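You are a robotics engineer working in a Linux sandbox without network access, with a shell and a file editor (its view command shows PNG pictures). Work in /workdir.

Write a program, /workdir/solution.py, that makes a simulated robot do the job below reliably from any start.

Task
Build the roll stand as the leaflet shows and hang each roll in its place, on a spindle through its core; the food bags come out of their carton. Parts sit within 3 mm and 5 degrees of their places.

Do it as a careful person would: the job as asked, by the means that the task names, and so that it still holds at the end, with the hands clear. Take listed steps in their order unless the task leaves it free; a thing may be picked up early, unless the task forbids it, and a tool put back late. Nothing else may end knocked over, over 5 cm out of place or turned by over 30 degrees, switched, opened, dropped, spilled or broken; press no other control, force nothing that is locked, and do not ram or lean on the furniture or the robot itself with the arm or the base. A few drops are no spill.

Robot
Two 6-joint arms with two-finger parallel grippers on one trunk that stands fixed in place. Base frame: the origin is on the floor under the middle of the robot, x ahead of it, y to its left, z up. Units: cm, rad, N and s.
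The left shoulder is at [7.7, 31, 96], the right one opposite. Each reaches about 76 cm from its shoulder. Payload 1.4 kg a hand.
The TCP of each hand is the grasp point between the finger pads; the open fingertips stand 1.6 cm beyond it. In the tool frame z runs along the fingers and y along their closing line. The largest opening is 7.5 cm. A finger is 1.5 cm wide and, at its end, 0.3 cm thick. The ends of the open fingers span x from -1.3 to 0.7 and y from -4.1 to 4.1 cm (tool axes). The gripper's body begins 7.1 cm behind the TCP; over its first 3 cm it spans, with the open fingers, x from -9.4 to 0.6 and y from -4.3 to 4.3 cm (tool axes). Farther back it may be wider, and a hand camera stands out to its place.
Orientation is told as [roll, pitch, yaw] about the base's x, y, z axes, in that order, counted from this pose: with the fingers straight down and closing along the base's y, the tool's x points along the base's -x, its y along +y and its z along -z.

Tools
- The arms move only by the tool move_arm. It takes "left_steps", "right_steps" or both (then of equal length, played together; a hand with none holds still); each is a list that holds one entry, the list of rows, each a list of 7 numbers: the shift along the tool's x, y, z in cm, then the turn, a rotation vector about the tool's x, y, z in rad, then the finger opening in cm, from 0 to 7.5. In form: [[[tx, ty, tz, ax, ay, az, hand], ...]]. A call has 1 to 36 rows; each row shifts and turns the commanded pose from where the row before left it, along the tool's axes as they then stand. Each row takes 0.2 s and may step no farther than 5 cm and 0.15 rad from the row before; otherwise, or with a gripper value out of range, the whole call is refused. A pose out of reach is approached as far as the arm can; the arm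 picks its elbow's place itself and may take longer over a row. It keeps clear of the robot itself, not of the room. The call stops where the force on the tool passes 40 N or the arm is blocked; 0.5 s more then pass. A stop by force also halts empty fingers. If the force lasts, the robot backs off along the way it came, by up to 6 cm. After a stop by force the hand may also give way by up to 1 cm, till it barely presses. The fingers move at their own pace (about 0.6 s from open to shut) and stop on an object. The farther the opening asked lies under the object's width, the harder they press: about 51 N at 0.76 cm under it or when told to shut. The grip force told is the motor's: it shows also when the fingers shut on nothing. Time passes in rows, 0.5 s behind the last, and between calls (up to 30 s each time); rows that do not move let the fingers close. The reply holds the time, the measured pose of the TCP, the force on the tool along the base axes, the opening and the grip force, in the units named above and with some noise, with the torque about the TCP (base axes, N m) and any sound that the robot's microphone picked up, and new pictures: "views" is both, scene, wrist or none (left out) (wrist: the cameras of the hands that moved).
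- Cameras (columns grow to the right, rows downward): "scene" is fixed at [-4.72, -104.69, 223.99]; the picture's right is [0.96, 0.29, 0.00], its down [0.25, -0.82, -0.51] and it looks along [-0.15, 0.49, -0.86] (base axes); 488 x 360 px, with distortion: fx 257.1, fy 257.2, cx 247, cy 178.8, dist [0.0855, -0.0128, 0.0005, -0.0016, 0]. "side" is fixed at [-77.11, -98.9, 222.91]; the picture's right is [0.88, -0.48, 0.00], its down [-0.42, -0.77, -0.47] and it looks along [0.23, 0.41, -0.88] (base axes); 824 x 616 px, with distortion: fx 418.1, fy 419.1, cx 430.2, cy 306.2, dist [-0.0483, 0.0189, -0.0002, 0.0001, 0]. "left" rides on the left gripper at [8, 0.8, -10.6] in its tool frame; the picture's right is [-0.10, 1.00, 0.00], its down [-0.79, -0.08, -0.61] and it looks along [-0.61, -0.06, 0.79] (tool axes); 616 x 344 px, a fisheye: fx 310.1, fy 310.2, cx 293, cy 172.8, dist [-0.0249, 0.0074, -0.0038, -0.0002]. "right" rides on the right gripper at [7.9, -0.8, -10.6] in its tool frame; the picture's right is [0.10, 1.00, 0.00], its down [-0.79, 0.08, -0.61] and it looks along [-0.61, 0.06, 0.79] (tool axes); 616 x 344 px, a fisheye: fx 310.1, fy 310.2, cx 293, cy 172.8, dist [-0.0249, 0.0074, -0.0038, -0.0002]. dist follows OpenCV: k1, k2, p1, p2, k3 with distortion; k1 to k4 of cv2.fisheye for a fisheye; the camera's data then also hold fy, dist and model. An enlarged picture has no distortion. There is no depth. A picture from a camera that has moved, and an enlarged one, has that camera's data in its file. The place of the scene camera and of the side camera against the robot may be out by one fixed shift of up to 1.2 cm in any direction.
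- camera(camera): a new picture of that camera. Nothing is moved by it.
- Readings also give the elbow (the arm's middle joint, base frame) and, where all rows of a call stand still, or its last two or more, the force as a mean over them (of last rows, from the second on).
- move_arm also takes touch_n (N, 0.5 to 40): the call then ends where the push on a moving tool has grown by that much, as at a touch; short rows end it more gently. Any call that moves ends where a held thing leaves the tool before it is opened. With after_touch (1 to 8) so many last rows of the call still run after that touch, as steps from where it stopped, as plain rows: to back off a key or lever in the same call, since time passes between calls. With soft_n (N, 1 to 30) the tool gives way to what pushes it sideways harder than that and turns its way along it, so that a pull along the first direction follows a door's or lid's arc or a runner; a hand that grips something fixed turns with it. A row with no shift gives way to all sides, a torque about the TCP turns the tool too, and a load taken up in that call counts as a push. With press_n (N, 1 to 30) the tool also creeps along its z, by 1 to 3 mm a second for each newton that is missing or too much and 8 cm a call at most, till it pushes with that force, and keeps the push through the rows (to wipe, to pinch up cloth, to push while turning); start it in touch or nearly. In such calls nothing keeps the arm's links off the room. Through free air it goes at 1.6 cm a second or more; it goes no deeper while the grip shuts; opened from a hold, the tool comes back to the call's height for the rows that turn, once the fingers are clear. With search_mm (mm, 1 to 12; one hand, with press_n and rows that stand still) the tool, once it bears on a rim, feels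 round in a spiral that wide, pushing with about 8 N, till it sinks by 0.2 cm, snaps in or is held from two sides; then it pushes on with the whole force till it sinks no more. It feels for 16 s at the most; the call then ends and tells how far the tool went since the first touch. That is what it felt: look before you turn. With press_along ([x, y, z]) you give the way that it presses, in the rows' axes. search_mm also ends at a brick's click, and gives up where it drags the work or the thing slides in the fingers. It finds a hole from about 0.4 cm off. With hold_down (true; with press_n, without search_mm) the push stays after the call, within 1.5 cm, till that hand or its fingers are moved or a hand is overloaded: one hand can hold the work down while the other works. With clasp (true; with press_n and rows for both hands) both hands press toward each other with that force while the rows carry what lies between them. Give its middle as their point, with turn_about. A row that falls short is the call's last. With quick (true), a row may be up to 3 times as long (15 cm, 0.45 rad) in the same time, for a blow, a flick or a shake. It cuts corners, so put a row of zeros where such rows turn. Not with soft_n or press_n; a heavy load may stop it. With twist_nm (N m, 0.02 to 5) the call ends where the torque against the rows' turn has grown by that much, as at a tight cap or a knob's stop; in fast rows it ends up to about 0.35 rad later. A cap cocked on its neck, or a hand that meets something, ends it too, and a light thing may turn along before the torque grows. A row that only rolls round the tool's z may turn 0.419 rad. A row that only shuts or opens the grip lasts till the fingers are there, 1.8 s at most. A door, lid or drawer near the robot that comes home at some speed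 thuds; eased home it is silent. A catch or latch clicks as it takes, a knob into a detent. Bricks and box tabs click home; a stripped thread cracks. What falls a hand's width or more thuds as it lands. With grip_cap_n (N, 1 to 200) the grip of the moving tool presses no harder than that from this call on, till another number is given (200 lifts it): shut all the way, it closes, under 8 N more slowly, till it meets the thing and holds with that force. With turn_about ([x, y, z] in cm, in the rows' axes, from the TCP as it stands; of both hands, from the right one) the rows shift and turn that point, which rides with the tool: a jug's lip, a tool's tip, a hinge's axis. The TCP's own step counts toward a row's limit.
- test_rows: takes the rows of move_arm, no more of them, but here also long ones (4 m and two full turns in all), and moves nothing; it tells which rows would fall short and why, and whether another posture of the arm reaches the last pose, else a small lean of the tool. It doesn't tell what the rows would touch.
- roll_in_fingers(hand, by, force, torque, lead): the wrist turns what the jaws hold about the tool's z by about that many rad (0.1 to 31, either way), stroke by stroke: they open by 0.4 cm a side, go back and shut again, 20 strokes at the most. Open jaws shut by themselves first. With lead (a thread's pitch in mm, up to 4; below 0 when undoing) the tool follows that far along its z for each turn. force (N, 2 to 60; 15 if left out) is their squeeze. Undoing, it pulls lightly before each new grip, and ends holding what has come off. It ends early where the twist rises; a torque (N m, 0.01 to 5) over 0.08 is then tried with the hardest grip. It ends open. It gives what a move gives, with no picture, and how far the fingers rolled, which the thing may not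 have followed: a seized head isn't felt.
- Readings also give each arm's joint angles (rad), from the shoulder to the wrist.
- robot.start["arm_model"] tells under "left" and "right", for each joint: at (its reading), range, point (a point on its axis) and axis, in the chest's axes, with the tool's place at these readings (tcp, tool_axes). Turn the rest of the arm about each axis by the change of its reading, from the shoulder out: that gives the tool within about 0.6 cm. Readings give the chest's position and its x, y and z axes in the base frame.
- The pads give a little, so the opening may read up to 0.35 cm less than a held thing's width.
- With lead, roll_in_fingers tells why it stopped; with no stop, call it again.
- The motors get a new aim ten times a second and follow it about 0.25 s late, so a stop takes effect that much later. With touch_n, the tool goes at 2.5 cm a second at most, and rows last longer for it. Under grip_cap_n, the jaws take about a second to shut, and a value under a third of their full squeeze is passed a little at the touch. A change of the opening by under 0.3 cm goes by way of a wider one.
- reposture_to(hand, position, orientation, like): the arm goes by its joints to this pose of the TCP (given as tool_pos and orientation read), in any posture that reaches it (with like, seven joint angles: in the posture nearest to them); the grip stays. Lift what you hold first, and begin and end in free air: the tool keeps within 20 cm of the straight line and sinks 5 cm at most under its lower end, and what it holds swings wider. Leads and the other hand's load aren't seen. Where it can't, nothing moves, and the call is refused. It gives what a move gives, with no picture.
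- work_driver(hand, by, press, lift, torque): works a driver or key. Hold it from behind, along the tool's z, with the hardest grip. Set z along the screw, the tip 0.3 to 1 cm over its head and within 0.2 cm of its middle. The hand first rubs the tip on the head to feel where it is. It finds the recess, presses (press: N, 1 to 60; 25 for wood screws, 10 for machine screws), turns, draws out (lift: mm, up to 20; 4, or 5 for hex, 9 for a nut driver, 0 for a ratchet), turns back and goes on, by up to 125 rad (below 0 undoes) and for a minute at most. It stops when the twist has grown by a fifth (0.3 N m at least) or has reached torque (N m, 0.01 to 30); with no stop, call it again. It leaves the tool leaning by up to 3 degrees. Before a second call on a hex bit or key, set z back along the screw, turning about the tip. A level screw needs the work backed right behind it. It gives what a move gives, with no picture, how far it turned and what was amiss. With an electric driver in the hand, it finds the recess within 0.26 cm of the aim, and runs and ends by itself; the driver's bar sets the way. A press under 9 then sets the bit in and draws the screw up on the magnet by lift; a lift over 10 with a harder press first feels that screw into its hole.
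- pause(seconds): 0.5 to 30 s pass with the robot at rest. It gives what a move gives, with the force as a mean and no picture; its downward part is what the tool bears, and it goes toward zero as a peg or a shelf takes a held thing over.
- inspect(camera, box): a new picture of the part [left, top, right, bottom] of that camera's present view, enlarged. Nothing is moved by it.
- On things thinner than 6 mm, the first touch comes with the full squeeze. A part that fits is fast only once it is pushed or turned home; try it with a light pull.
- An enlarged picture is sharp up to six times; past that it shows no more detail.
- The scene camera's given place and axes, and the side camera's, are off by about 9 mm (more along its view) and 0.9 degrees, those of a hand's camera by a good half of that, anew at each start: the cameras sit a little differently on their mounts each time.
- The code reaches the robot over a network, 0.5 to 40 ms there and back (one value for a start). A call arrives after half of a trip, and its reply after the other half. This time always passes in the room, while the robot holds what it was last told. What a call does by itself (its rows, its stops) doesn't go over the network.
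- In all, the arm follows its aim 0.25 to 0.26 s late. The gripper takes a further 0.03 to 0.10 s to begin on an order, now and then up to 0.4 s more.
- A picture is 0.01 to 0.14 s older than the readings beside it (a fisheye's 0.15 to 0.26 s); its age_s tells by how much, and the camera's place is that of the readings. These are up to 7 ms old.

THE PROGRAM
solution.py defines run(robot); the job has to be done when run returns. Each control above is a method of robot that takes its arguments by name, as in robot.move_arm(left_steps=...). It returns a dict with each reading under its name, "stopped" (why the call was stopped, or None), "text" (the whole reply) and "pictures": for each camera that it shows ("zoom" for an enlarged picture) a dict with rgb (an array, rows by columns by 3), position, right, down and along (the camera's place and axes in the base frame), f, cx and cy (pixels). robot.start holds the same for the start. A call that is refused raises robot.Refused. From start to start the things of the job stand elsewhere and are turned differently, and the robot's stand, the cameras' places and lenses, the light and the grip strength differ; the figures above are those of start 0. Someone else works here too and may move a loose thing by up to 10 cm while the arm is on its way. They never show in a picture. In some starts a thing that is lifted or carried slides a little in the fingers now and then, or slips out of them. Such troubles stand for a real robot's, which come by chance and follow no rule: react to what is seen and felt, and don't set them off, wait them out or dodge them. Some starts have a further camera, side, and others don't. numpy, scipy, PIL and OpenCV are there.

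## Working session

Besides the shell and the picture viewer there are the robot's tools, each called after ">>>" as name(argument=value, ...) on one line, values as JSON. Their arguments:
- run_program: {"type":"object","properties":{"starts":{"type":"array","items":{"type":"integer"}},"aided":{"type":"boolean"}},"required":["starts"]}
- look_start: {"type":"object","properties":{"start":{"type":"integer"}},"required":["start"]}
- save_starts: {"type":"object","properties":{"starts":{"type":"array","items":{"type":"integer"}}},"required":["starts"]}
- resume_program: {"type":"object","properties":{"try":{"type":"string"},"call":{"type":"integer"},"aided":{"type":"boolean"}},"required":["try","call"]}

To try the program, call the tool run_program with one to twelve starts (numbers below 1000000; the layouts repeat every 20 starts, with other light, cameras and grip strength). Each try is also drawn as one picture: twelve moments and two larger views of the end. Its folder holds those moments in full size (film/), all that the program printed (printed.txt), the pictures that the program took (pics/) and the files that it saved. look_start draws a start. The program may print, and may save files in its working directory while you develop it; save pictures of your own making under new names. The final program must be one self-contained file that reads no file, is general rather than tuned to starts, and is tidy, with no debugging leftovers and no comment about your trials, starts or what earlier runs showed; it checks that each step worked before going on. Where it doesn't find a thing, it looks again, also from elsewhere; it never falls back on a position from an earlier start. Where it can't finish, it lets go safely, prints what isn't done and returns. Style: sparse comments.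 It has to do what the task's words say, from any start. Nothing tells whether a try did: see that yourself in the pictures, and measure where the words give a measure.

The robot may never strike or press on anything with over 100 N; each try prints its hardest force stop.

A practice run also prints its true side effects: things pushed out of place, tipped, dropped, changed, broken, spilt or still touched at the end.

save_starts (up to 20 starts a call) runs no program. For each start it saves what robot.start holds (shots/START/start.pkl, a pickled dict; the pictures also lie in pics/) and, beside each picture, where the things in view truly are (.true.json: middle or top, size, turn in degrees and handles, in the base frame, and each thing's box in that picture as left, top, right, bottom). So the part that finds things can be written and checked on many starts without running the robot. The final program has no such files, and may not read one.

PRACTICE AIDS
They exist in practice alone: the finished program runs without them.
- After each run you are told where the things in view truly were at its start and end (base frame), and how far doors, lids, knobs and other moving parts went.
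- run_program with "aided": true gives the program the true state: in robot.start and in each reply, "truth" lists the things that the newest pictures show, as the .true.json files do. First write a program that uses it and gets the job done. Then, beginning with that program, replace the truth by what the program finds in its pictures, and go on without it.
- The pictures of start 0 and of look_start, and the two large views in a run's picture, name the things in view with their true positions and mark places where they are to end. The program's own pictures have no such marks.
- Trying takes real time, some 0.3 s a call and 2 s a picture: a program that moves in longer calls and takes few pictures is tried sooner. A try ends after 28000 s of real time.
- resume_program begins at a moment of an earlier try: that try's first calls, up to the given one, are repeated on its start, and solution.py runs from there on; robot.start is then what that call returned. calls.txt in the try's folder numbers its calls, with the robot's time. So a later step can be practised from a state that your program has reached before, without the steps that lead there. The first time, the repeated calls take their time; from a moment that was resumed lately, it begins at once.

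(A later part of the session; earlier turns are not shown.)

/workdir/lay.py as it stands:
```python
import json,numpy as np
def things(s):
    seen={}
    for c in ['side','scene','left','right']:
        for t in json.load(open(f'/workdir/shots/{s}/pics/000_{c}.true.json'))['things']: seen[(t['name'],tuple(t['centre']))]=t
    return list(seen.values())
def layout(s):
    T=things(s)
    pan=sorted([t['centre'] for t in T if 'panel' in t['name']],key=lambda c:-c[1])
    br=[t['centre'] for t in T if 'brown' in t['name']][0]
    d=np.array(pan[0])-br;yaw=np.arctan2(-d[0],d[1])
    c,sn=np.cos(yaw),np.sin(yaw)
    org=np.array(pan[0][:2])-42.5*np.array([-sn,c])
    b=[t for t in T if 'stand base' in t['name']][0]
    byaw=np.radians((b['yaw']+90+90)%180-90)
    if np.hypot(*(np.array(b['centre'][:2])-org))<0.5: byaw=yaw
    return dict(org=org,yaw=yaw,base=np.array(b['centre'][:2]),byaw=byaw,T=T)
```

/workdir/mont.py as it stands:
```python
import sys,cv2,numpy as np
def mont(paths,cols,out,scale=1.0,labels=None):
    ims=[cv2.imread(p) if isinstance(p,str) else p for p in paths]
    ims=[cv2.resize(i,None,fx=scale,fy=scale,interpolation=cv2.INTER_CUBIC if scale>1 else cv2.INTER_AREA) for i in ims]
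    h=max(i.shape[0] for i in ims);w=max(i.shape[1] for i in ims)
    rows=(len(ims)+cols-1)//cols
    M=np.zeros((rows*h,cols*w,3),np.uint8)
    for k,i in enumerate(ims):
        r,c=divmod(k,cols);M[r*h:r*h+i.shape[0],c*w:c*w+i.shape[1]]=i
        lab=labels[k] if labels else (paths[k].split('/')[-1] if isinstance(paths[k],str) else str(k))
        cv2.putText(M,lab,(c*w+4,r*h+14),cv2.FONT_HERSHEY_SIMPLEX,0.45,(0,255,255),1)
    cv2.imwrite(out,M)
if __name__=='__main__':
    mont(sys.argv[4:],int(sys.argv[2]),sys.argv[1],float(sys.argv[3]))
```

```bash
cd /workdir && cat src/a_math.py src/b_shapes.py
```

```text
"""Builds the roll stand and hangs the four rolls, guided by the two hand cameras.

Lengths are in cm. Poses are 4x4 matrices. A part's x runs along its length.
"""
import itertools

import cv2
import numpy as np
from scipy.linalg import block_diag
from scipy.ndimage import gaussian_filter1d
from scipy.sparse.csgraph import dijkstra
from scipy.spatial import ConvexHull
from scipy.spatial.distance import cdist
from scipy.spatial.transform import Rotation

X, Y, Z = np.eye(3)
FINGERS_DOWN = np.diag([-1.0, 1.0, -1.0, 1.0])


class Trouble(Exception):
    """A step that did not work out."""


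def unit(v):
    return v / np.maximum(np.linalg.norm(v, axis=-1, keepdims=True), 1e-12)


def shift(x=0.0, y=0.0, z=0.0):
    """A translation; arrays give a stack of poses."""
    xyz = np.stack(np.broadcast_arrays(x, y, z), -1)
    T = np.tile(np.eye(4), xyz.shape[:-1] + (1, 1))
    T[..., :3, 3] = xyz
    return T


def along(v):
    return shift(*np.moveaxis(np.asarray(v, float), -1, 0))


def turn(axis, angle):
    """A rotation about a unit axis; an array of angles gives a stack of poses."""
    angle = np.asarray(angle, float)[..., None, None]
    K = np.zeros((4, 4))
    K[:3, :3] = np.cross(np.eye(3), axis)
    return np.eye(4) + np.sin(angle) * K + (1 - np.cos(angle)) * (K @ K)


def inv(T):
    return np.linalg.inv(T)


def apply(T, points):
    return np.asarray(points, float) @ np.swapaxes(T[..., :3, :3], -1, -2) + (
        T[..., None, :3, 3] if T.ndim > 2 else T[:3, 3])


def nudge(T, d):
    """T shifted by d[:3] and turned by d[3:] about its own origin, in its own axes."""
    d = np.asarray(d, float)
    D = along(d[..., :3])
    D[..., :3, :3] = Rotation.from_rotvec(d[..., 3:].reshape(-1, 3)).as_matrix().reshape(D[..., :3, :3].shape)
    return T @ D


def offset(A, B):
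    """The d for which nudge(A, d) is B."""
    D = inv(A) @ B
    spin = Rotation.from_matrix(D[..., :3, :3].reshape(-1, 3, 3)).as_rotvec()
    return np.concatenate([D[..., :3, 3], spin.reshape(D[..., :3, 3].shape)], -1)


def apart(A, B, lever=15.0):
    """About how far a point at the lever's end goes from one pose to the other."""
    d = offset(A, B)
    return np.linalg.norm(d[..., :3], axis=-1) + lever * np.linalg.norm(d[..., 3:], axis=-1)


def line(*poses, step=1.0):
    """Poses along straight lines through the given ones."""
    legs = [nudge(A, np.linspace(0, 1, int(apart(A, B) / step) + 2)[1:, None] * offset(A, B))
            for A, B in zip(poses, poses[1:])]
    return np.concatenate([poses[0][None]] + legs)


def raised(T, height):
    return shift(z=height) @ T


def flat_pose(x, y, z, yaw):
    return shift(x, y, z) @ turn(Z, yaw)


def heading(T):
    return np.arctan2(T[..., 1, 0], T[..., 0, 0])


def wrap(angle):
    return (angle + np.pi) % (2 * np.pi) - np.pi


class Chain:
    """Kinematics of one arm: a yaw joint, three pitch joints and a yaw-roll wrist."""

    JOINTS = [0, 1, 3, 4, 5, 6]
    LEVEL = np.array([0, 0, np.pi / 2, 0, np.pi / 2, 0])

    def __init__(self, model, chest):
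        self.at = np.array(model["at"])[self.JOINTS]
        self.limits = np.array(model["range"])[self.JOINTS]
        self.points = np.array(model["point"])[self.JOINTS] + chest
        self.axes = unit(np.array(model["axis"])[self.JOINTS])
        self.tool = shift(*(np.array(model["tcp"]) + chest))
        self.tool[:3, :3] = Rotation.from_matrix(np.array(model["tool_axes"]).T).as_matrix()
        self.tool, self.points, self.axes = self.joints(self.LEVEL)
        self.at = self.LEVEL
        self.wrist = np.array([self.points[4, 0], self.points[4, 1], self.points[5, 2]])

    def links(self, q):
        """How far each link has moved from its place at the joint angles self.at."""
        q = np.asarray(q, float)
        T, out = np.eye(4), []
        for i in range(6):
            T = T @ shift(*self.points[i]) @ turn(self.axes[i], q[..., i] - self.at[i]) @ shift(*-self.points[i])
            out.append(T)
        return np.stack(out, axis=-3)

    def joints(self, q):
        """The tool's pose, and a point on each joint's axis with its direction."""
        L = self.links(q)
        points = np.einsum("...jab,jb->...ja", L[..., :3, :3], self.points) + L[..., :3, 3]
        return L[..., 5, :, :] @ self.tool, points, np.einsum("...jab,jb->...ja", L[..., :3, :3], self.axes)

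    def pose(self, q):
        return self.links(q)[..., 5, :, :] @ self.tool

    def solve(self, T):
        """Joint angles for tool poses, and the room (rad) left to the nearest limit."""
        M = T @ inv(self.tool)
        R = M[..., :3, :3]
        w = R @ self.wrist + M[..., :3, 3] - self.points[0]
        yaw = np.arctan2(w[..., 1], w[..., 0])
        R = turn(Z, -yaw)[..., :3, :3] @ R
        side = np.arcsin(np.clip(R[..., 1, 0], -1, 1))
        pitch = np.arctan2(-R[..., 2, 0], R[..., 0, 0])
        roll = np.arctan2(-R[..., 1, 2], R[..., 1, 1])
        plane = [p[0] - 1j * p[2] for p in (*(self.points[:4] - self.points[0]), self.wrist - self.points[0])]
        upper, fore, last = np.diff(plane[1:])
        span = np.hypot(w[..., 0], w[..., 1]) - 1j * w[..., 2] - plane[1] - last * np.exp(1j * pitch)
        bend = (abs(span) ** 2 - abs(upper) ** 2 - abs(fore) ** 2) / (2 * abs(upper) * abs(fore))
        elbow = np.arccos(np.clip(bend, -1, 1)) - np.angle(fore / upper)
        shoulder = np.angle(span / (upper + fore * np.exp(1j * elbow)))
        signs = np.sign([self.axes[i, k] for i, k in enumerate((2, 1, 1, 1, 2, 0))])
        q = self.LEVEL + signs * np.stack([yaw, shoulder, elbow, wrap(pitch - shoulder - elbow), side, roll], -1)
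        return q, np.where(abs(bend) < 1, self.room(q), -abs(bend))

    def room(self, q):
        straight = 0.6 * (q[..., 2] - 0.35)
        return np.minimum(np.minimum(q - self.limits[:, 0], self.limits[:, 1] - q).min(-1), straight)


# ---------------------------------------------------------------- shapes

GREEN, WOOD, BROWN, BLUE, GREY, DARK, OTHER = range(7)

TABLE_Z, BOARD_Z = 73.5, 74.7
PLATE, WALL_TOP, GROOVE_Y, GROOVE_HALF = 1.4, 2.8, 11.2, 0.57
RAIL_X, RAIL_SEATS, NOTCH = 12.2, (4.5, 9.86), 1.62
SPINDLE_X, SPINDLE_SEATS = (-8.4, -2.8, 2.8, 8.4), (4.8, 6.0, 7.2, 8.4)
SPINDLE_HALF, SPINDLE_R, ROLL_HALF, CORE_R = 13.1, 0.6, 10.0, 1.3


def box(x0, x1, y0, y1, z0, z1):
    return np.array(list(itertools.product((x0, x1), (y0, y1), (z0, z1))), float)


def slab(profile, half):
    """An (x, z) outline drawn out along y."""
    return np.array([(x, y, z) for x, z in profile for y in (-half, half)])


def rings(stations, n=20):
    a = np.arange(n) * 2 * np.pi / n
    return np.vstack([np.c_[np.full(n, x), r * np.cos(a), r * np.sin(a)] for x, r in stations])


class Shape:
    """Convex solids of known colour, with marks along their edges."""

    def __init__(self, solids, marked=True, spacing=0.6):
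        self.colours = np.array([colour for _, colour in solids])
        self.boxes = np.array([(p.min(0), p.max(0)) for p, _ in solids])
        self.low, self.high = self.boxes[:, 0].min(0), self.boxes[:, 1].max(0)
        faces, edges = [], []
        for points, _ in solids:
            hull = ConvexHull(points)
            faces.append(np.unique(hull.equations.round(6), axis=0))
            for i, near in enumerate(hull.neighbors):
                for k, j in enumerate(near):
                    if i < j and hull.equations[i, :3] @ hull.equations[j, :3] < 0.93:
                        edges.append(points[np.sort(np.delete(hull.simplices[i], k))])
        most = max(map(len, faces))
        self.planes = np.array([np.vstack([f, np.repeat(f[:1], most - len(f), 0)]) for f in faces])
        marks = []
        for a, b in edges:
            n = int(np.linalg.norm(b - a) / spacing + 0.3)
            marks += [np.r_[a + (b - a) * (k + 0.5) / n, unit(b - a)] for k in range(n)]
        marks = np.array(marks).reshape(-1, 6)
        marks = marks[np.sort(np.unique(marks[:, :3].round(2), axis=0, return_index=True)[1])]
        self.skin = np.vstack([marks[:, :3]] + [p for p, _ in solids])
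        self.skin = self.skin[np.unique((self.skin / 0.9).round(), axis=0, return_index=True)[1]]
        self.edge_marks = marks if marked else marks[:0]

    def marks(self, eye):
        """Points on the edges and the edges' directions, as seen from eye."""
        return self.edge_marks[:, :3], self.edge_marks[:, 3:]

    def cast(self, eye, rays):
        """For the rays that hit: their indices, distances, colours and face normals."""
        with np.errstate(divide="ignore", invalid="ignore"):
            t = (np.array([self.low, self.high]) - eye)[:, None] / rays
            index = np.flatnonzero((t.min(0).max(1) < t.max(0).min(1)) & (t.max(0).min(1) > 0))
            rate = np.einsum("nd,skd->nsk", rays[index], self.planes[..., :3], optimize=True)
            t = -(self.planes[..., :3] @ eye + self.planes[..., 3]) / rate
        enter = np.where(rate < 0, t, -np.inf)
        face, near = enter.argmax(2), enter.max(2)
        near[(near > np.where(rate >= 0, t, np.inf).min(2)) | (near < 0)] = np.inf
        solid = near.argmin(1)
        rows = np.arange(len(index))
        return index, near[rows, solid], self.colours[solid], self.planes[solid, face[rows, solid], :3]

    def distance(self, points):
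        """Roughly how far points lie outside the shape."""
        gap = np.maximum(self.boxes[:, 0] - points[:, None], points[:, None] - self.boxes[:, 1])
        outside = np.linalg.norm(np.maximum(gap, 0), axis=2)
        planes = (np.einsum("nd,skd->nsk", points, self.planes[..., :3], optimize=True) + self.planes[..., 3]).max(2)
        return np.where(outside > 0, np.maximum(outside, planes), planes).min(1)


class Rod(Shape):
    """A roll or a spindle: round about x, its outline depends on the eye."""

    def __init__(self, half, radius, colour, taper=0.0):
        self.half, self.radius, self.end_radius, self.taper = half, radius, radius - 0.45 * taper, taper
        stations = [(-half, self.end_radius), (half, self.end_radius), (taper - half, radius), (half - taper, radius)]
        super().__init__([(np.unique(rings(stations), axis=0), colour)], marked=False)
        self.skin = rings([(x, radius) for x in np.linspace(-half, half, 15)], 8)

    def marks(self, eye):
        along = np.linspace(-1, 1, int(self.half * 3)) * (self.half - self.taper - 0.3)
        facing = np.arctan2(eye[2], eye[1])
        spread = np.arccos(min(1.0, self.radius / np.hypot(eye[1], eye[2])))
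        points = [np.c_[along, np.tile(self.radius * np.array([np.cos(a), np.sin(a)]), (len(along), 1))]
                  for a in (facing - spread, facing + spread)]
        rim = rings([(-self.half, self.end_radius), (self.half, self.end_radius)], int(8 + 12 * self.radius))
        return np.vstack(points + [rim]), np.vstack([np.tile(X, (2 * len(along), 1)), unit(np.cross(X, rim))])


def panel_top(x):
    return 8.78 + 0.2157 * x


def panel_shape():
    slots = sorted([(x, 0.46, z) for x, z in zip((-RAIL_X, RAIL_X), RAIL_SEATS)]
                   + [(x, 0.7, z) for x, z in zip(SPINDLE_X, SPINDLE_SEATS)])
    solids, foot = [], [(-14, 0.35), (-13.75, 0), (-14, panel_top(-14))]
    for x, half, seat in slots:
        a, b = x - half, x + half
        solids.append(foot + [(a, 0), (a, panel_top(a) - 0.33), (a - 0.2, panel_top(a - 0.2))])
        solids.append([(a, 0), (b, 0), (b, seat), (a, seat)])
        foot = [(b, 0), (b, panel_top(b) - 0.25), (b + 0.2, panel_top(b + 0.2))]
    solids.append(foot + [(13.75, 0), (14, 0.35), (14, panel_top(14))])
    return Shape([(slab(s, 0.5), WOOD) for s in solids])


def rail_shape():
    a, b = GROOVE_Y - 0.57, GROOVE_Y + 0.57
    middle = [(s * x, z) for s in (-1, 1) for x, z in ((a - 0.2, 0), (a, 0.3), (a, 3.2))]
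    end = [[(a, NOTCH), (b, NOTCH), (b, 3.2), (a, 3.2)], [(b, 0.3), (b + 0.2, 0), (13, 0), (13, 3.2), (b, 3.2)]]
    return Shape([(slab(middle, 0.4), BROWN)] + [(slab(p, 0.4) * (s, 1, 1), BROWN) for p in end for s in (-1, 1)])


def base_shape():
    solids = [box(-14.8, 14.8, -13.1, 13.1, 0.3, PLATE)]
    inner, outer, end = GROOVE_HALF, 1.5, 14.15
    wall = [(inner, PLATE), (outer, PLATE), (outer, WALL_TOP), (inner + 0.2, WALL_TOP), (inner, WALL_TOP - 0.3)]
    for y, s in itertools.product((-GROOVE_Y, GROOVE_Y), (-1, 1)):
        solids.append(slab(wall, end)[:, [1, 0, 2]] * (1, s, 1) + (0, y, 0))
        solids.append(box(s * end, s * 14.8, y - outer, y + outer, PLATE, WALL_TOP))
    return Shape([(s, WOOD) for s in solids])


# Where the board's racks hold the parts, across the board from the middle of the base's place.
RACK_SPINDLES, RACK_RAILS, RACK_PANELS = (17.9, 21.2, 24.5, 27.8), (31.1, 34.9), (38.7, 42.5)
CRADLES = {"brown": -18.8, "blue": -26.1, "silver": -33.4, "white": -40.7}


def rack_shape():
    gaps = [(y, 0.75) for y in RACK_SPINDLES] + [(y, 0.55) for y in RACK_RAILS] + [(y, 0.65) for y in RACK_PANELS]
    cuts = [16.4] + [y + s * half for y, half in gaps for s in (-1, 1)] + [43.9]
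    return Shape([(box(x - 0.4, x + 0.4, a, b, 0, 2), GREY)
                  for x in (-7.5, 7.5) for a, b in zip(cuts[::2], cuts[1::2])], spacing=0.8)


def finger_shape(side):
    """A finger in the tool's axes with its pad at y = 0, from sections (z, far x, thickness)."""
    sections = [(1.6, -0.87, 0.27), (0.6, -1.84, 0.48), (-1.2, -2.93, 0.8), (-4.8, -6.0, 2.35), (-5.6, -9.4, 2.45),
                (-7.1, -9.4, 2.45)]
    cuts = [np.array([(x, side * y, z) for x in (far, 0.45) for y in (0.02, thick)]) for z, far, thick in sections]
    shape = Shape([(np.vstack(pair), DARK) for pair in zip(cuts, cuts[1:])], spacing=0.15)
    shape.edge_marks = shape.edge_marks[shape.edge_marks[:, 2] > -3.8]
    return shape


def upright(radius, x, y, z0, z1):
    return rings([(z0, radius), (z1, radius)], 12)[:, [1, 2, 0]] + (x, y, 0)


def plain(colour, *solids, spacing=9.0):
    """A shape that is in the way, but whose edges are not looked for."""
    return Shape([(points, colour) for points in solids], marked=False, spacing=spacing)


BASE, PANEL, RAIL, RACK = base_shape(), panel_shape(), rail_shape(), rack_shape()
SPINDLE = Rod(SPINDLE_HALF, SPINDLE_R, BROWN, taper=0.55)
ROLLS = {"silver": Rod(ROLL_HALF, 1.75, GREY), "brown": Rod(ROLL_HALF, 2.15, BROWN),
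         "blue": Rod(ROLL_HALF, 1.8, BLUE), "white": Rod(ROLL_HALF, 2.0, GREY)}
CARTON = Shape([(box(-10.75, 10.25, -2.7, 2.7, 0, 5.2), GREY)])
FLAP = plain(GREY, slab([(-10.75, 5.2), (-6.2, 7.2), (-6.2, 5.2)], 2.7), spacing=1.0)
BOARD = Shape([(box(-17.5, 38.5, -45, 45, -1.2, 0), GREEN)], spacing=1.2)
LEAFLET = plain(GREY, slab([(18.6, 0), (38, 0), (38, 26.5)], 21) + (0, -22, 0))
TABLE = plain(GREY, box(-25, 48, -66, 60, -5, TABLE_Z - BOARD_Z))
WALL = plain(OTHER, box(-60, 60, 60, 70, -5, 90))
TRUNK = plain(DARK, box(-16, 16, -44, 44, 79, 85.5), upright(6, 6, 30, 85, 101), upright(6, 6, -30, 85, 101),
              upright(4, -3, 0, 85, 160))
FINGERS = {side: finger_shape(side) for side in (-1, 1)}
PALM = plain(DARK, box(-9.4, 0.6, -4.4, 4.4, -10.1, -5.9), upright(3.3, -4.4, 0, -21, -10.1), spacing=1.0)
CAMERA = plain(DARK, box(6.5, 10.5, -2.6, 2.6, -13.8, -9.6), box(-1, 8, -1.5, 1.5, -16, -12.5), spacing=1.0)


class Part:
    """A shape with its place in the room, or in the axes of the hand or part that holds it."""

    def __init__(self, name, shape, place, holder=None):
        self.name, self.shape, self.place, self.holder = name, shape, place, holder

    @property
    def pose(self):
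        return self.place if self.holder is None else self.holder.pose @ self.place

    def put(self, pose, holder=None):
        self.holder, self.place = holder, pose if holder is None else inv(holder.pose) @ pose

    def rides(self, other):
        """Whether this part goes along when the other part or hand moves."""
        return self is other or (self.holder is not None and self.holder.rides(other))
```

```bash
cd /workdir && cat src/c_vision.py src/d_hand.py dev.py
```

```text
# ---------------------------------------------------------------- seeing

# log(R/G) and log(B/G) of each colour: its middle, the half-length of its streak and its width.
CHROMA = {GREEN: ((-0.28, -0.135), (0.07, 0.04), 0.07), WOOD: ((0.25, -0.53), (0.08, -0.22), 0.065),
          BROWN: ((0.39, -0.46), (0.08, -0.2), 0.075), BLUE: ((-0.27, 0.2), (0.08, -0.04), 0.08),
          GREY: ((0.0, -0.05), (0.01, -0.11), 0.07)}
# How well a colour seen (columns) stands for a colour expected (rows).
AKIN = np.array([[1, 0.02, 0.02, 0.1, 0.2, 0.5], [0.02, 1, 0.6, 0.02, 0.06, 0.3], [0.02, 0.6, 1, 0.02, 0.1, 0.4],
                 [0.1, 0.02, 0.02, 1, 0.3, 0.2], [0.25, 0.1, 0.1, 0.3, 1, 0.6], [0.2, 0.2, 0.2, 0.2, 0.8, 1],
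                 [0.8, 0.6, 0.6, 0.8, 0.8, 0.8]], np.float32)


def camera_pose(picture):
    T = along(picture["position"])
    T[:3, :3] = Rotation.from_matrix(np.array([picture[k] for k in ("right", "down", "along")]).T).as_matrix()
    return T


def sample(image, uv):
    """The image's values at any array of pixel positions."""
    if image.ndim > 2 and image.shape[2] > 4:
        return np.concatenate([sample(image[..., :4].copy(), uv), sample(image[..., 4:].copy(), uv)], -1)
    flat = np.asarray(uv, np.float32).reshape(-1, 2)
    padded = np.zeros((-(-max(len(flat), 1) // 1024) * 1024, 2), np.float32)
    padded[:len(flat)] = flat
    out = cv2.remap(image, padded.reshape(-1, 1024, 2), None, cv2.INTER_LINEAR, borderMode=cv2.BORDER_REPLICATE)
    return out.reshape(len(padded), -1)[:len(flat)].reshape(uv.shape[:-1] + image.shape[2:])


class View:
    """One picture from a hand's camera, whole or enlarged."""

    def __init__(self, picture, camera):
        self.camera, self.blockers = camera, []
        self.dist = picture["dist"] if picture.get("model") == "fisheye" else None
        self.focal = np.array([picture["f"], picture.get("fy", picture["f"])])
        self.centre = np.array([picture["cx"], picture["cy"]]) - 0.5
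        self.rgb = cv2.GaussianBlur(picture["rgb"].astype(np.float32), (0, 0), 0.7)
        self.size = np.array(self.rgb.shape[1::-1])
        self.colours = self.classify()
        self.akin = self.colours @ AKIN.T

    def classify(self):
        rgb = self.rgb + 4
        chroma = np.log(rgb[..., [0, 2]] / rgb[..., 1:2])
        blur = (2.0 / rgb[..., 1]) ** 2
        odds = []
        for middle, streak, width in CHROMA.values():
            d, streak = chroma - np.float32(middle), np.float32(streak)
            d = d - np.clip(d @ streak / (streak @ streak), -1, 1)[..., None] * streak
            odds.append((1 + (d ** 2).sum(-1) / (4 * (width ** 2 + blur))) ** -4)
        odds = np.stack(odds, -1)
        dark = np.clip((42 - self.rgb.max(-1, keepdims=True)) / 24, 0, 1)
        dark = dark * np.maximum(odds[..., GREY:] / odds.sum(-1, keepdims=True), dark ** 2)
        return np.concatenate([odds / odds.sum(-1, keepdims=True) * (1 - dark), dark], -1).astype(np.float32)

    @property
    def pose(self):
        return self.camera.pose

    def freeze(self, moving):
        """Keeps the view good after the hands have gone on."""
        self.camera = Part("camera", None, self.pose)
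        self.blockers = [Part(part.name, part.shape, part.pose) for part in moving]
        return self

    def warp(self, angle):
        a2 = angle ** 2
        return angle * (1 + a2 * (self.dist[0] + a2 * (self.dist[1] + a2 * (self.dist[2] + a2 * self.dist[3]))))

    def pixels(self, p):
        """Where points, given in the camera's axes, show."""
        if self.dist is None:
            return self.centre + self.focal * p[..., :2] / np.maximum(p[..., 2:], 1e-3)
        r = np.maximum(np.hypot(p[..., :1], p[..., 1:2]), 1e-9)
        return self.centre + self.focal * p[..., :2] * self.warp(np.minimum(np.arctan2(r, p[..., 2:]), 1.4)) / r

    def rays(self, uv):
        m = (uv - self.centre) / self.focal
        if self.dist is None:
            return unit(np.concatenate([m, np.ones_like(m[..., :1])], -1))
        table = np.linspace(0, 1.4, 200)
        angle = np.interp(np.linalg.norm(m, axis=-1, keepdims=True), self.warp(table), table)
        return np.concatenate([unit(m) * np.sin(angle), np.cos(angle)], -1)

    def shows(self, p, margin=4):
        uv = self.pixels(p)
        return ((uv >= margin) & (uv < self.size - 1 - margin)).all(-1) & (unit(p)[..., 2] > 0.48)

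    def grid(self, step):
        """Pixel positions all over the picture."""
        return np.stack(np.meshgrid(*(np.arange(step / 2 - 0.5, n, step) for n in self.size)), -1)


def cast(eye, rays, parts):
    """For rays from a camera at pose eye: the distance, part, colour and normal of what each meets."""
    depth, which = np.full(len(rays), np.inf), np.full(len(rays), -1)
    colour, normal = np.full(len(rays), OTHER), np.tile(Z, (len(rays), 1))
    for k, part in enumerate(parts):
        pose = part.pose
        M = inv(pose) @ eye
        index, t, c, n = part.shape.cast(M[:3, 3], rays @ M[:3, :3].T)
        nearer = t < depth[index]
        index = index[nearer]
        depth[index], which[index], colour[index], normal[index] = t[nearer], k, c[nearer], n[nearer] @ pose[:3, :3].T
    return depth, which, colour, normal


def in_sight(eye, points, parts):
    """Which points, given in the camera's axes, nothing hides."""
    return cast(eye, unit(points), parts)[0] > np.linalg.norm(points, axis=1) - 1.0


def outline(view, parts, wanted):
    """The marks of the wanted parts that should show as clean edges, and what lies to each side of them."""
    eye, found, parts = view.pose, [], parts + view.blockers
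    for k, part in enumerate(parts):
        if part in wanted:
            M = inv(eye) @ part.pose
            points, tangents = part.shape.marks(inv(M)[:3, 3])
            found.append(np.c_[apply(M, points), tangents @ M[:3, :3].T, np.full(len(points), k), tangents[:, 0]])
    found = np.vstack(found)
    found = found[view.shows(found[:, :3], 6)]
    p, owner = found[:, :3], found[:, 6].astype(int)
    uv = view.pixels(p)
    slope = np.stack([view.pixels(p + 1e-3 * axis) - uv for axis in np.eye(3)], -1) * 1e3
    normal = unit(np.einsum("nij,nj->ni", slope, found[:, 3:6])) @ [[0, 1], [-1, 0]]
    cells = np.c_[(uv / 4).round(), (2 * np.abs(normal[:, 0])).round(), owner]
    rays = view.rays(uv[:, None] + normal[:, None] * np.array([-3.2, -0.9, 0.9, 3.2])[:, None])
    depth, which, colour, facing = (a.reshape(len(p), 4, *a.shape[1:]) for a in cast(eye, rays.reshape(-1, 3), parts))
    far = np.linalg.norm(p, axis=1)[:, None]
    own = (which[:, 1:3] == owner[:, None]) & (np.abs(depth[:, 1:3] - far) < 0.6 + far * 0.015)
    keep = own.any(1) & (depth[:, 1:3] > far - 0.8 - far * 0.015).all(1)
    keep &= (colour[:, 0] == colour[:, 1]) & (colour[:, 2] == colour[:, 3])
    keep &= ((colour != DARK) | (which == owner[:, None])).all(1) & (colour != DARK).any(1)
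    alike = np.einsum("nkd,nkd->nk", facing[:, :3], facing[:, 1:])
    round_side = np.array([isinstance(part.shape, Rod) for part in parts] + [False])[which[:, 1:3]]
    crease = ((alike[:, [0, 2]] > 0.95) | round_side).all(1) & ((alike[:, 1] < 0.8) | (which[:, 1] != which[:, 2]))
    keep = np.flatnonzero(keep & ((colour[:, 1] != colour[:, 2]) | crease))
    keep = keep[np.unique(cells[keep], axis=0, return_index=True)[1]]
    lit = np.where(round_side.any(1), 0, facing[:, 2, 2] - facing[:, 1, 2])
    lit = np.where((colour == DARK).any(1), np.where(colour[:, 1] == DARK, 1, -1), lit)
    pull = np.einsum("ni,nij->nj", normal, slope) @ eye[:3, :3].T
    return dict(point=apply(eye, p[keep]), pull=pull[keep], uv=uv[keep], normal=normal[keep], owner=owner[keep],
                sides=colour[keep, 1:3], lit=lit[keep], across=np.abs(found[keep, 7]) < 0.5)


def edges_near(view, marks, reach, count=4):
    """For each mark, the offsets (px) of the likeliest edges along its normal, and their merits."""
    steps = np.arange(-reach - 4, reach + 4.1, 0.5)
    uv = marks["uv"][:, None] + marks["normal"][:, None] * steps[:, None]
    beside = marks["normal"][:, None, ::-1] * (1.2, -1.2)
    rgb = sum(sample(view.rgb, uv + k * beside) for k in (-1, 0, 1)) / 3
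    rise = gaussian_filter1d(rgb, 1.2, axis=1, order=1) * 2
    light = rise.mean(-1)
    tint = np.linalg.norm(rise - light[..., None], axis=-1)
    rows = np.arange(len(uv))
    differ = ((marks["sides"][:, 0] != marks["sides"][:, 1]) & (marks["sides"].max(1) < DARK))[:, None]
    strength = np.hypot(light * np.where(differ, 0.45, 1), tint * np.where(differ, 2, 1))
    akin = sample(view.akin, uv)
    before, after = akin[rows, :, marks["sides"][:, 0]], akin[rows, :, marks["sides"][:, 1]]
    match = np.roll(before, 5, 1) * np.roll(after, -5, 1)
    swapped = np.roll(before, -5, 1) * np.roll(after, 5, 1)
    same = np.maximum(np.roll(before * after, 5, 1), np.roll(before * after, -5, 1))
    match = np.where(differ, np.maximum(match - 0.6 * np.maximum(swapped, same), 0.15 * match), 0.6 * match)
    match *= np.where(~differ & (light * marks["lit"][:, None] < 0) & (abs(marks["lit"]) > 0.4)[:, None], 0.3, 1)
    contrast = strength / (rgb.mean(-1) + 25)
    left, right = np.roll(strength, 1, 1), np.roll(strength, -1, 1)
    merit = match * contrast ** 2 / (contrast ** 2 + 0.025 ** 2) * ((strength > left) & (strength >= right))
    merit[:, np.abs(steps) > reach] = 0
    place = steps + 0.25 * np.clip((right - left) / np.maximum(2 * strength - left - right, 1e-6), -1, 1)
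    best = np.argsort(-merit * np.exp(-0.5 * (steps / reach) ** 2), axis=1)[:, :count]
    return place[rows[:, None], best], merit[rows[:, None], best]


def spread(*sigmas):
    """A covariance from the shifts' sigmas (cm) and the turns' (degrees)."""
    return np.diag(np.r_[sigmas[:3], np.radians(sigmas[3:])] ** 2)


def carried(cov, T):
    """A covariance of nudges to some frame, told for the frame that lies at T in it."""
    R = T[:3, :3].T
    A = np.block([[R, -R @ np.cross(np.eye(3), T[:3, 3])], [np.zeros((3, 3)), R]])
    return A @ cov @ A.T


class Fit:
    """Moves hands and parts, each within its covariance, till their edges lie on those in the views."""

    def __init__(self, views, parts, wanted, doubts):
        self.views, self.parts, self.wanted = views, parts, wanted
        self.movers = list(doubts)
        self.origins = [m.place.copy() for m in self.movers]
        self.root = block_diag(*[np.linalg.cholesky(cov + 1e-10 * np.eye(6)) for cov in doubts.values()])
        self.state, self.cov = np.zeros(len(self.root)), np.eye(len(self.root))
        self.information = np.eye(len(self.root))
        self.random = np.random.default_rng(0)
        for width, starts in ((2.2, 24), (1.6, 6), (1.0, 0), (0.7, 0)):
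            if not self.measure(width):
                break
            self.step(width, starts)

    def measure(self, width):
        rows = []
        for number, view in enumerate(self.views):
            marks = outline(view, self.parts, self.wanted)
            if not len(marks["uv"]):
                continue
            J = np.zeros((len(marks["uv"]), len(self.state)))
            for k, mover in enumerate(self.movers):
                moved = np.array([part.rides(mover) for part in self.parts])[marks["owner"]]
                pose = mover.pose
                pull = marks["pull"] @ pose[:3, :3] * (moved - float(view.camera.rides(mover)))[:, None]
                J[:, 6 * k:6 * k + 6] = np.c_[pull, np.cross(apply(inv(pose), marks["point"]), pull)]
            J = J @ self.root
            doubt = np.sqrt(((J @ self.cov) * J).sum(1))
            reach = int(np.clip(3 * np.percentile(doubt, 97) + 2.5 * width, 4, 45))
            found = edges_near(view, marks, reach, 3 if reach < 10 else 6)
            place, merit = (np.pad(a, ((0, 0), (0, 6 - a.shape[1]))) for a in found)
            noise = np.hypot(0.6, 0.025 * np.linalg.norm(marks["pull"], axis=1))
            rows.append((J, place, merit, noise, marks["owner"], np.full(len(J), number), marks["across"],
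                         marks["sides"][:, 0] != marks["sides"][:, 1]))
        self.owner = np.zeros(0, int)
        if rows:
            self.J, place, self.merit, self.noise, self.owner, self.view, self.across, self.bold = (
                np.concatenate(a) for a in zip(*rows))
            self.place = place + (self.J @ self.state)[:, None]
            # Parts with few marks count for more, so that each is fitted in its own right.
            self.weight = np.minimum(1.0, 120 / np.bincount(self.owner)[self.owner]) ** 0.5
        return bool(rows)

    def settle(self, state, widths):
        """Expectation-maximisation from a state; returns its score, the state and its information."""
        for width in widths:
            sigma = self.noise * width / 0.6
            miss = self.place - (self.J @ state)[:, None]
            odds = self.merit * np.exp(-0.5 * (miss / sigma[:, None]) ** 2)
            total = odds.sum(1) + 0.08
            weight = self.weight * (1 - 0.08 / total) / (2.0 * sigma) ** 2
            mean = (odds * miss).sum(1) / np.maximum(total - 0.08, 1e-9)
            information = np.eye(len(state)) + self.J.T @ (weight[:, None] * self.J)
            state = state + np.linalg.solve(information, self.J.T @ (weight * mean) - state)
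        return 0.25 * self.weight @ np.log(total / 0.08) - 0.5 * state @ state, state, information

    def step(self, width, starts):
        root = np.linalg.cholesky(self.cov)
        doubt = np.percentile(np.linalg.norm(self.J @ root, axis=1), 90)
        widths = np.geomspace(max(width, 0.6 * doubt), width, 5)
        tries = [self.settle(self.state, np.r_[widths, width]), self.settle(self.state, [width] * 4)]
        if doubt > 1.2 * width:
            for _ in range(starts):
                tries.append(self.settle(self.state + 1.2 * root @ self.random.normal(size=len(root)), widths[1:]))
        for k in range(0, len(root), 6):
            for _ in range(starts // 4):
                kick = np.zeros(len(root))
                kick[k:k + 6] = 1.3 * self.random.normal(size=6)
                tries.append(self.settle(max(tries, key=lambda t: t[0])[1] + root @ kick, [2 * width, width, width]))
        _, self.state, self.information = max(tries, key=lambda t: t[0])
        self.cov = np.linalg.inv(self.information) * 4 + (self.cov * 0.08 if starts else 0)
        for mover, origin, d in zip(self.movers, self.origins, (self.root @ self.state).reshape(-1, 6)):
            mover.place = nudge(origin, d)

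    def undo(self, mover):
        mover.place = self.origins[self.movers.index(mover)]

    def support(self, parts, view=None, across=False):
        """How many marks of these parts were looked for, and the share of them that lie on an edge."""
        mine = np.isin(self.owner, [self.parts.index(p) for p in parts])
        if mine.any():
            mine &= (self.across | (not across)) & (view is None or self.view == self.views.index(view))
        if not mine.any():
            return 0, 0.0
        miss = np.abs(self.place - (self.J @ self.state)[:, None])
        hit = ((miss < 2 * self.noise[:, None]) & (self.merit > 0.06)).any(1)
        weight = np.where(self.bold, 1.0, 0.3)[mine]
        return int(mine.sum()), float(weight @ hit[mine] / weight.sum())

    def doubt(self, mover):
        """The covariance left, in the mover's own axes."""
        rows = self.root[6 * self.movers.index(mover):][:6]
        return rows @ np.linalg.solve(self.information, rows.T)


# ---------------------------------------------------------------- hands

OPEN = 7.5
ARM_RADIUS = 4.5


class Hand:
    """An arm with its gripper and camera. Its true pose is its reading plus errors learnt from the pictures."""

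    FRICTION = np.radians([0.12, 0.28, 0.16, 0.14, 0.14, 0.14])
    # Sigmas of the joints' offsets, their sag, the tool's offset, the shoulder's, and a rest that holds only nearby.
    ERRORS = np.r_[np.radians([0.6, 0.7, 0.8, 2.2, 2.2, 1.5, 0, 0.7, 0.7, 1.5, 2, 1]),
                   [0.3] * 3, [0.01] * 3, [0.7] * 3, [0.012] * 3, [0.09] * 3, [0.003] * 3]

    def __init__(self, name, start):
        self.name, self.side = name, 1 if name == "left" else -1
        self.chain = Chain(start["arm_model"][name], np.array(start["chest position"]))
        self.mean, self.cov = np.zeros(30), np.eye(30)
        self.fingers = [Part("finger", FINGERS[side], np.eye(4), self) for side in (-1, 1)]
        self.body = self.fingers + [Part("palm", PALM, np.eye(4), self), Part("camera", CAMERA, np.eye(4), self)]
        self.held, self.opening, self.lag = None, OPEN, np.zeros(6)
        self.read(start)
        self.command, self.seen_at = self.reading, self.q
        picture = start["pictures"][name]
        self.camera = Part("camera", None, inv(self.reading) @ camera_pose(picture), self)
        self.lens = View(picture, self.camera)

    def read(self, reply):
        self.reading = along(reply[self.name + "_tool_pos"])
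        self.reading[:3, :3] = Rotation.from_euler("xyz", reply[self.name + "_orientation"]).as_matrix()
        self.reading = self.reading @ FINGERS_DOWN
        self.q = self.chain.solve(self.reading)[0]
        self.width, self.force = reply[self.name + "_width"], np.array(reply[self.name + "_force"])
        for finger, side in zip(self.fingers, (-1, 1)):
            finger.place = shift(y=side * max(self.width, 0) / 2)
        self.seen_at = getattr(self, "seen_at", self.q)
        self.place = self.pose_at(self.q)

    @property
    def pose(self):
        return self.place

    def rides(self, other):
        return self is other

    def nearness(self, q):
        return np.exp(-np.linalg.norm(q - self.seen_at, axis=-1) / 0.6)

    def slopes(self, q):
        """How each unknown error moves the tool at these joint angles, in the tool's axes."""
        T, points, axes = self.chain.joints(q)
        R, tcp = T[..., :3, :3], T[..., None, :3, 3]
        joints = np.concatenate([np.cross(axes, tcp - points) @ R, axes @ R], -1)
        load = (axes * np.cross((tcp + points[..., 5:, :]) / 2 - points, -Z)).sum(-1, keepdims=True) / 40
        shoulder = np.block([[R, 0 * R], [np.cross(np.eye(3), tcp - points[..., :1, :]) @ R, R]])
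        tool = np.broadcast_to(np.eye(6), joints.shape)
        rest = tool * self.nearness(q)[..., None, None]
        return np.concatenate([joints, joints * load, tool, shoulder, rest], -2) * self.ERRORS[:, None]

    def pose_at(self, q):
        return nudge(self.chain.pose(q), self.mean @ self.slopes(q))

    def solve(self, T):
        """Joint angles that truly bring the tool to these poses, and the room left to the limits."""
        q, room = self.chain.solve(T)
        for _ in range(2):
            q, room = self.chain.solve(T @ inv(nudge(np.eye(4), self.mean @ self.slopes(q))))
        return q, room

    def reaches(self, *poses):
        """The least room over stacks of poses, element by element."""
        return np.min([self.solve(T)[1] for T in np.broadcast_arrays(*poses)], axis=0)

    def doubt(self):
        """The covariance of the tool's true pose, before a look."""
        keep = np.r_[np.ones(24), np.full(6, 0.9 * self.nearness(self.q))]
        self.mean, self.cov = self.mean * keep, self.cov * np.outer(keep, keep) + np.diag(1 - keep ** 2)
        self.seen_at = self.q
        self.place = self.pose_at(self.q)
        A = self.slopes(self.q)
        return A.T @ self.cov @ A

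    def learn(self, cov):
        """Takes in that a look has put the tool at self.place, with this covariance."""
        A = self.slopes(self.q)
        before = A.T @ self.cov @ A
        gain = self.cov @ A @ inv(before)
        self.mean = self.mean + gain @ offset(self.pose_at(self.q), self.place)
        self.cov = self.cov - gain @ (before - cov) @ gain.T

    def bones(self, q):
        """Points along the arm's links."""
        points = self.chain.joints(q)[1]
        shares = np.linspace(0.2, 1, 5)[:, None]
        links = [points[..., k:k + 1, :] * (1 - shares) + points[..., k + 1:k + 2, :] * shares for k in (1, 2)]
        return np.concatenate(links + [points[..., 4:, :]], -2)

    def skin(self, opening):
        """Points all over the gripper, in the tool's axes."""
        fingers = [FINGERS[side].skin + (0, side * opening / 2, 0) for side in (-1, 1)]
        return np.vstack(fingers + [PALM.skin, CAMERA.skin])

    def rows(self, path, pace):
        """The poses to command along a path of joint angles, with friction and lag allowed for."""
        poses = self.chain.pose(path)
        steps = offset(poses[:-1], poses[1:])
        cost = np.maximum(np.linalg.norm(steps[:, :3], axis=1), 27 * np.linalg.norm(steps[:, 3:], axis=1)) / pace
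        way = np.r_[0, np.cumsum(cost)]
        share = np.linspace(0, 1, int(1.25 * way[-1]) + 3)
        eased = way[-1] * (share - np.sin(2 * np.pi * share) / (8 * np.pi))
        q = np.stack([np.interp(eased, way, joint) for joint in path.T], -1)
        going = q[1:] - q[np.maximum(np.arange(len(q) - 1) - 2, 0)]
        return self.chain.pose(q[1:] + self.lag + self.FRICTION * np.clip(going / np.radians(0.08), -1, 1))
"""offline helpers"""
import glob,pickle,json,time
for f in sorted(glob.glob('/workdir/src/[a-y]_*.py')): exec(compile(open(f).read(),f,'exec'))
from lay import layout
from mont import mont
np.set_printoptions(precision=2,suppress=True,linewidth=170)
def rpy(p,o):
    T=shift(*p);T[:3,:3]=Rotation.from_euler('xyz',o).as_matrix();return T@FINGERS_DOWN
class H:
    def __init__(s,pose,mount): s.place=pose;s.mount=mount
    @property
    def pose(s): return s.place
def hand_parts(h,w):
    return [Part('f',FINGERS[s],shift(0,s*w/2,0),h) for s in(-1,1)]+[Part('palm',PALM,np.eye(4),h)]
def truth_parts(s):
    L=layout(s);B=flat_pose(*L['org'],BOARD_Z,L['yaw'])
    P=[Part('board',BOARD,B),Part('rack',RACK,B),Part('leaflet',LEAFLET,B),Part('base',BASE,flat_pose(*L['base'],BOARD_Z,L['byaw']))]
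    for t in L['T']:
        n=t['name'];c=t['centre'];y=np.radians(t['yaw'])
        if abs(wrap(y-L['yaw']))<0.012:y=L['yaw']
        if 'panel' in n:P.append(Part('panel',PANEL,flat_pose(c[0],c[1],75,y)))
        if 'rail' in n:P.append(Part('rail',RAIL,flat_pose(c[0],c[1],75.5,y)))
        if 'spindle' in n:P.append(Part('spindle',SPINDLE,flat_pose(*c,y)))
        if 'carton' in n:P+= [Part('carton',CARTON,B@shift(0.3,-40.7,0)),Part('flap',FLAP,B@shift(0.3,-40.7,0))]
        for k in ROLLS:
            if n.startswith(k):P.append(Part(k,ROLLS[k],flat_pose(*c,y)))
    return P
def draw(view,parts,wanted=None,sc=2,gamma=0.7):
    m=outline(view,parts,wanted or parts);pl,me=edges_near(view,m,4,3)
    im=cv2.resize((255*(view.rgb[...,::-1]/255)**gamma).astype(np.uint8),None,fx=sc,fy=sc,interpolation=cv2.INTER_CUBIC)
    hit=((np.abs(pl)<1.3)&(me>0.06)).any(1)
    for uv,h,sd in zip(m['uv'],hit,m['sides']):
        cv2.circle(im,tuple(((uv+.5)*sc*16-8).astype(int)),14,((0,255,0) if sd[0]!=sd[1] else (255,200,0)) if h else (0,0,255),-1,cv2.LINE_AA,4)
    return im
```

View /workdir/start0/pics/000_side.png

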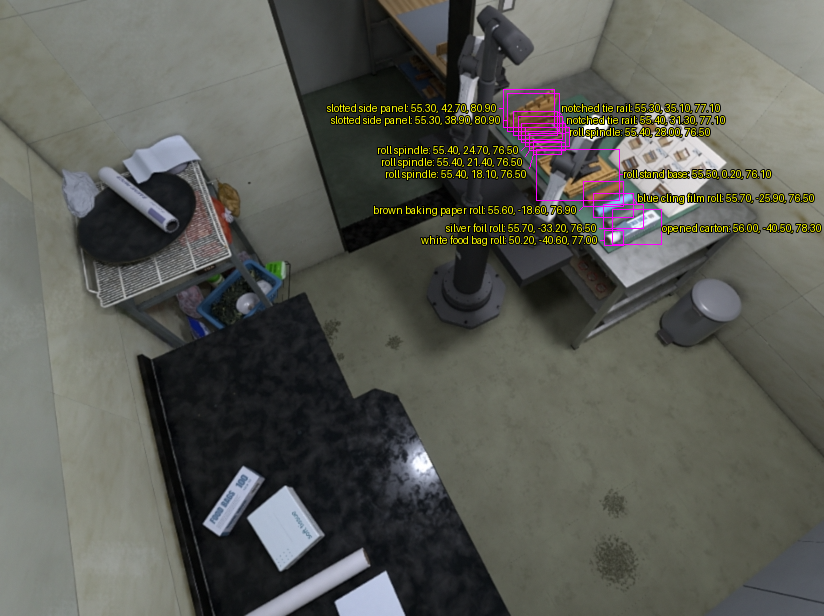

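```bash
cd /workdir && cat lay.py mont.py tab2.py && python3 tab2.py && cat solution.py | head -60 && ls runs runs/009_start20 && python3 mont.py v/s.png 2 1 shots/0/pics/000_left.png shots/0/pics/000_right.png shots/9/pics/000_left.png shots/9/pics/000_right.png shots/10/pics/000_left.png shots/10/pics/000_right.png; ls shots/0 shots/0/pics
```

```text
import json,numpy as np
def things(s):
    seen={}
    for c in ['side','scene','left','right']:
        for t in json.load(open(f'/workdir/shots/{s}/pics/000_{c}.true.json'))['things']: seen[(t['name'],tuple(t['centre']))]=t
    return list(seen.values())
def layout(s):
    T=things(s)
    pan=sorted([t['centre'] for t in T if 'panel' in t['name']],key=lambda c:-c[1])
    br=[t['centre'] for t in T if 'brown' in t['name']][0]
    d=np.array(pan[0])-br;yaw=np.arctan2(-d[0],d[1])
    c,sn=np.cos(yaw),np.sin(yaw)
    org=np.array(pan[0][:2])-42.5*np.array([-sn,c])
    b=[t for t in T if 'stand base' in t['name']][0]
    byaw=np.radians((b['yaw']+90+90)%180-90)
    if np.hypot(*(np.array(b['centre'][:2])-org))<0.5: byaw=yaw
    return dict(org=org,yaw=yaw,base=np.array(b['centre'][:2]),byaw=byaw,T=T)
import sys,cv2,numpy as np
def mont(paths,cols,out,scale=1.0,labels=None):
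    ims=[cv2.imread(p) if isinstance(p,str) else p for p in paths]
    ims=[cv2.resize(i,None,fx=scale,fy=scale,interpolation=cv2.INTER_CUBIC if scale>1 else cv2.INTER_AREA) for i in ims]
    h=max(i.shape[0] for i in ims);w=max(i.shape[1] for i in ims)
    rows=(len(ims)+cols-1)//cols
    M=np.zeros((rows*h,cols*w,3),np.uint8)
    for k,i in enumerate(ims):
        r,c=divmod(k,cols);M[r*h:r*h+i.shape[0],c*w:c*w+i.shape[1]]=i
        lab=labels[k] if labels else (paths[k].split('/')[-1] if isinstance(paths[k],str) else str(k))
        cv2.putText(M,lab,(c*w+4,r*h+14),cv2.FONT_HERSHEY_SIMPLEX,0.45,(0,255,255),1)
    cv2.imwrite(out,M)
if __name__=='__main__':
    mont(sys.argv[4:],int(sys.argv[2]),sys.argv[1],float(sys.argv[3]))
from lay import *
for s in range(20):
    L=layout(s);o=L['org'];c,sn=np.cos(L['yaw']),np.sin(L['yaw']);out=f"{s:2d} org {o[0]:.0f},{o[1]:.0f} yaw {np.degrees(L['yaw']):.0f} "
    nom={'brown':(0,-18.8),'blue':(0,-26.1),'silver':(0,-33.4),'white':(-5.4,-40.7),'opened':(0.3,-40.7),'roll stand base':(0,0)}
    for t in L['T']:
        d=np.array(t['centre'][:2])-o;b=np.array([c*d[0]+sn*d[1],-sn*d[0]+c*d[1]])
        for k,v in nom.items():
            if t['name'].startswith(k):
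                dy=(t['yaw']-np.degrees(L['yaw'])+(90 if k in('opened','roll stand base') else 0)+90)%180-90
                if np.linalg.norm(b-v)>.6 or abs(dy)>2: out+=f"| {k[-6:]} b({b[0]:.1f},{b[1]:.1f}) z{t['centre'][2]} dyaw {dy:.0f} "
        if 'spindle' in t['name'] and (b[1]>30 or abs(b[0])>.6): out+=f"| spindle b({b[0]:.1f},{b[1]:.1f}) yaw {t['yaw']} "
    print(out)
 0 org 56,0 yaw 0 
 1 org 43,6 yaw 3 | silver b(-4.7,-33.4) z76.5 dyaw -1 
 2 org 47,-8 yaw 3 | spindle b(1.0,50.6) yaw 2.0 
 3 org 52,2 yaw 2 
 4 org 43,-1 yaw 2 | white b(-9.0,-48.7) z75.5 dyaw -11 
 5 org 46,2 yaw -1 | d base b(-0.3,2.6) z76.1 dyaw -1 
 6 org 46,8 yaw 0 | white b(-11.0,-52.3) z75.5 dyaw -7 
 7 org 52,-14 yaw 1 | white b(-8.0,-50.3) z75.6 dyaw 1 
 8 org 48,-3 yaw -2 | white b(-2.4,-51.5) z75.6 dyaw -8 
 9 org 35,11 yaw 0 | blue b(7.3,-25.9) z76.5 dyaw 1 
10 org 41,-13 yaw -0 | white b(-14.9,-39.5) z76.7 dyaw 88 | blue b(4.5,-26.5) z76.5 dyaw 10 
11 org 51,11 yaw -2 | white b(-4.8,-51.5) z75.5 dyaw -13 
12 org 46,12 yaw -2 | silver b(7.3,-33.8) z76.5 dyaw -0 
13 org 52,2 yaw 2 | white b(-8.1,-51.9) z75.5 dyaw -7 
14 org 47,-5 yaw -1 | d base b(-3.1,0.7) z76.1 dyaw -1 | silver b(-4.3,-33.3) z76.5 dyaw 1 
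15 org 51,-7 yaw 3 | d base b(-3.6,0.9) z76.1 dyaw -89 | spindle b(7.9,51.8) yaw 165.0 
16 org 45,-2 yaw -0 | blue b(-2.9,-30.9) z76.5 dyaw -16 | silver b(-4.1,-51.6) z75.3 dyaw -10 
17 org 54,0 yaw -0 | white b(1.0,-47.9) z75.5 dyaw 5 | blue b(6.4,-26.4) z76.5 dyaw 0 | silver b(-6.5,-33.1) z76.5 dyaw 6 
18 org 51,3 yaw 3 
19 org 34,-5 yaw -0 | white b(-14.6,-41.3) z76.7 dyaw -86 | silver b(-0.6,-48.1) z75.3 dyaw -5 
"""Builds the roll stand and hangs the four rolls, guided by the two hand cameras.

Lengths are in cm. Poses are 4x4 matrices. A part's x runs along its length.
"""
import itertools

import cv2
import numpy as np
from scipy.ndimage import gaussian_filter1d
from scipy.spatial import ConvexHull
from scipy.spatial.transform import Rotation

X, Y, Z = np.eye(3)
FINGERS_DOWN = np.diag([-1.0, 1.0, -1.0, 1.0])


class Trouble(Exception):
    """A step that did not work out."""


def unit(v):
    return v / np.maximum(np.linalg.norm(v, axis=-1, keepdims=True), 1e-12)


def shift(x=0.0, y=0.0, z=0.0):
    T = np.eye(4)
    T[:3, 3] = x, y, z
    return T


def turn(axis, angle):
    """Rotation about a unit axis; an array of angles gives a stack of poses."""
    angle = np.asarray(angle, float)[..., None, None]
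    K = np.zeros((4, 4))
    K[:3, :3] = np.cross(np.eye(3), axis)
    return np.eye(4) + np.sin(angle) * K + (1 - np.cos(angle)) * (K @ K)


def inv(T):
    return np.linalg.inv(T)


def apply(T, points):
    return np.asarray(points, float) @ np.swapaxes(T[..., :3, :3], -1, -2) + (
        T[..., None, :3, 3] if T.ndim > 2 else T[:3, 3])


def nudge(T, d):
    """T shifted by d[:3] and turned by d[3:] about its own origin, in its own axes."""
    D = shift(*d[:3])
    D[:3, :3] = Rotation.from_rotvec(d[3:]).as_matrix()
    return T @ D


def offset(A, B):
    """The d for which nudge(A, d) is B."""
    D = inv(A) @ B
    return np.r_[D[:3, 3], Rotation.from_matrix(D[:3, :3]).as_rotvec()]


runs:
002_start1
003_start0
004_start0
005_start1
006_start10
007_start4
008_start12
008_start3
008_start4
009_start20
009_start23
009_start26
009_start33
010_start40
010_start58

runs/009_start20:
cal.pkl
calls.txt
film
film.png
pics
printed.txt
solution.py
shots/0:
pics
start.pkl

shots/0/pics:
000_left.json
000_left.png
000_left.true.json
000_right.json
000_right.png
000_right.true.json
000_scene.json
000_scene.png
000_scene.true.json
000_side.json
000_side.png
000_side.true.json
```

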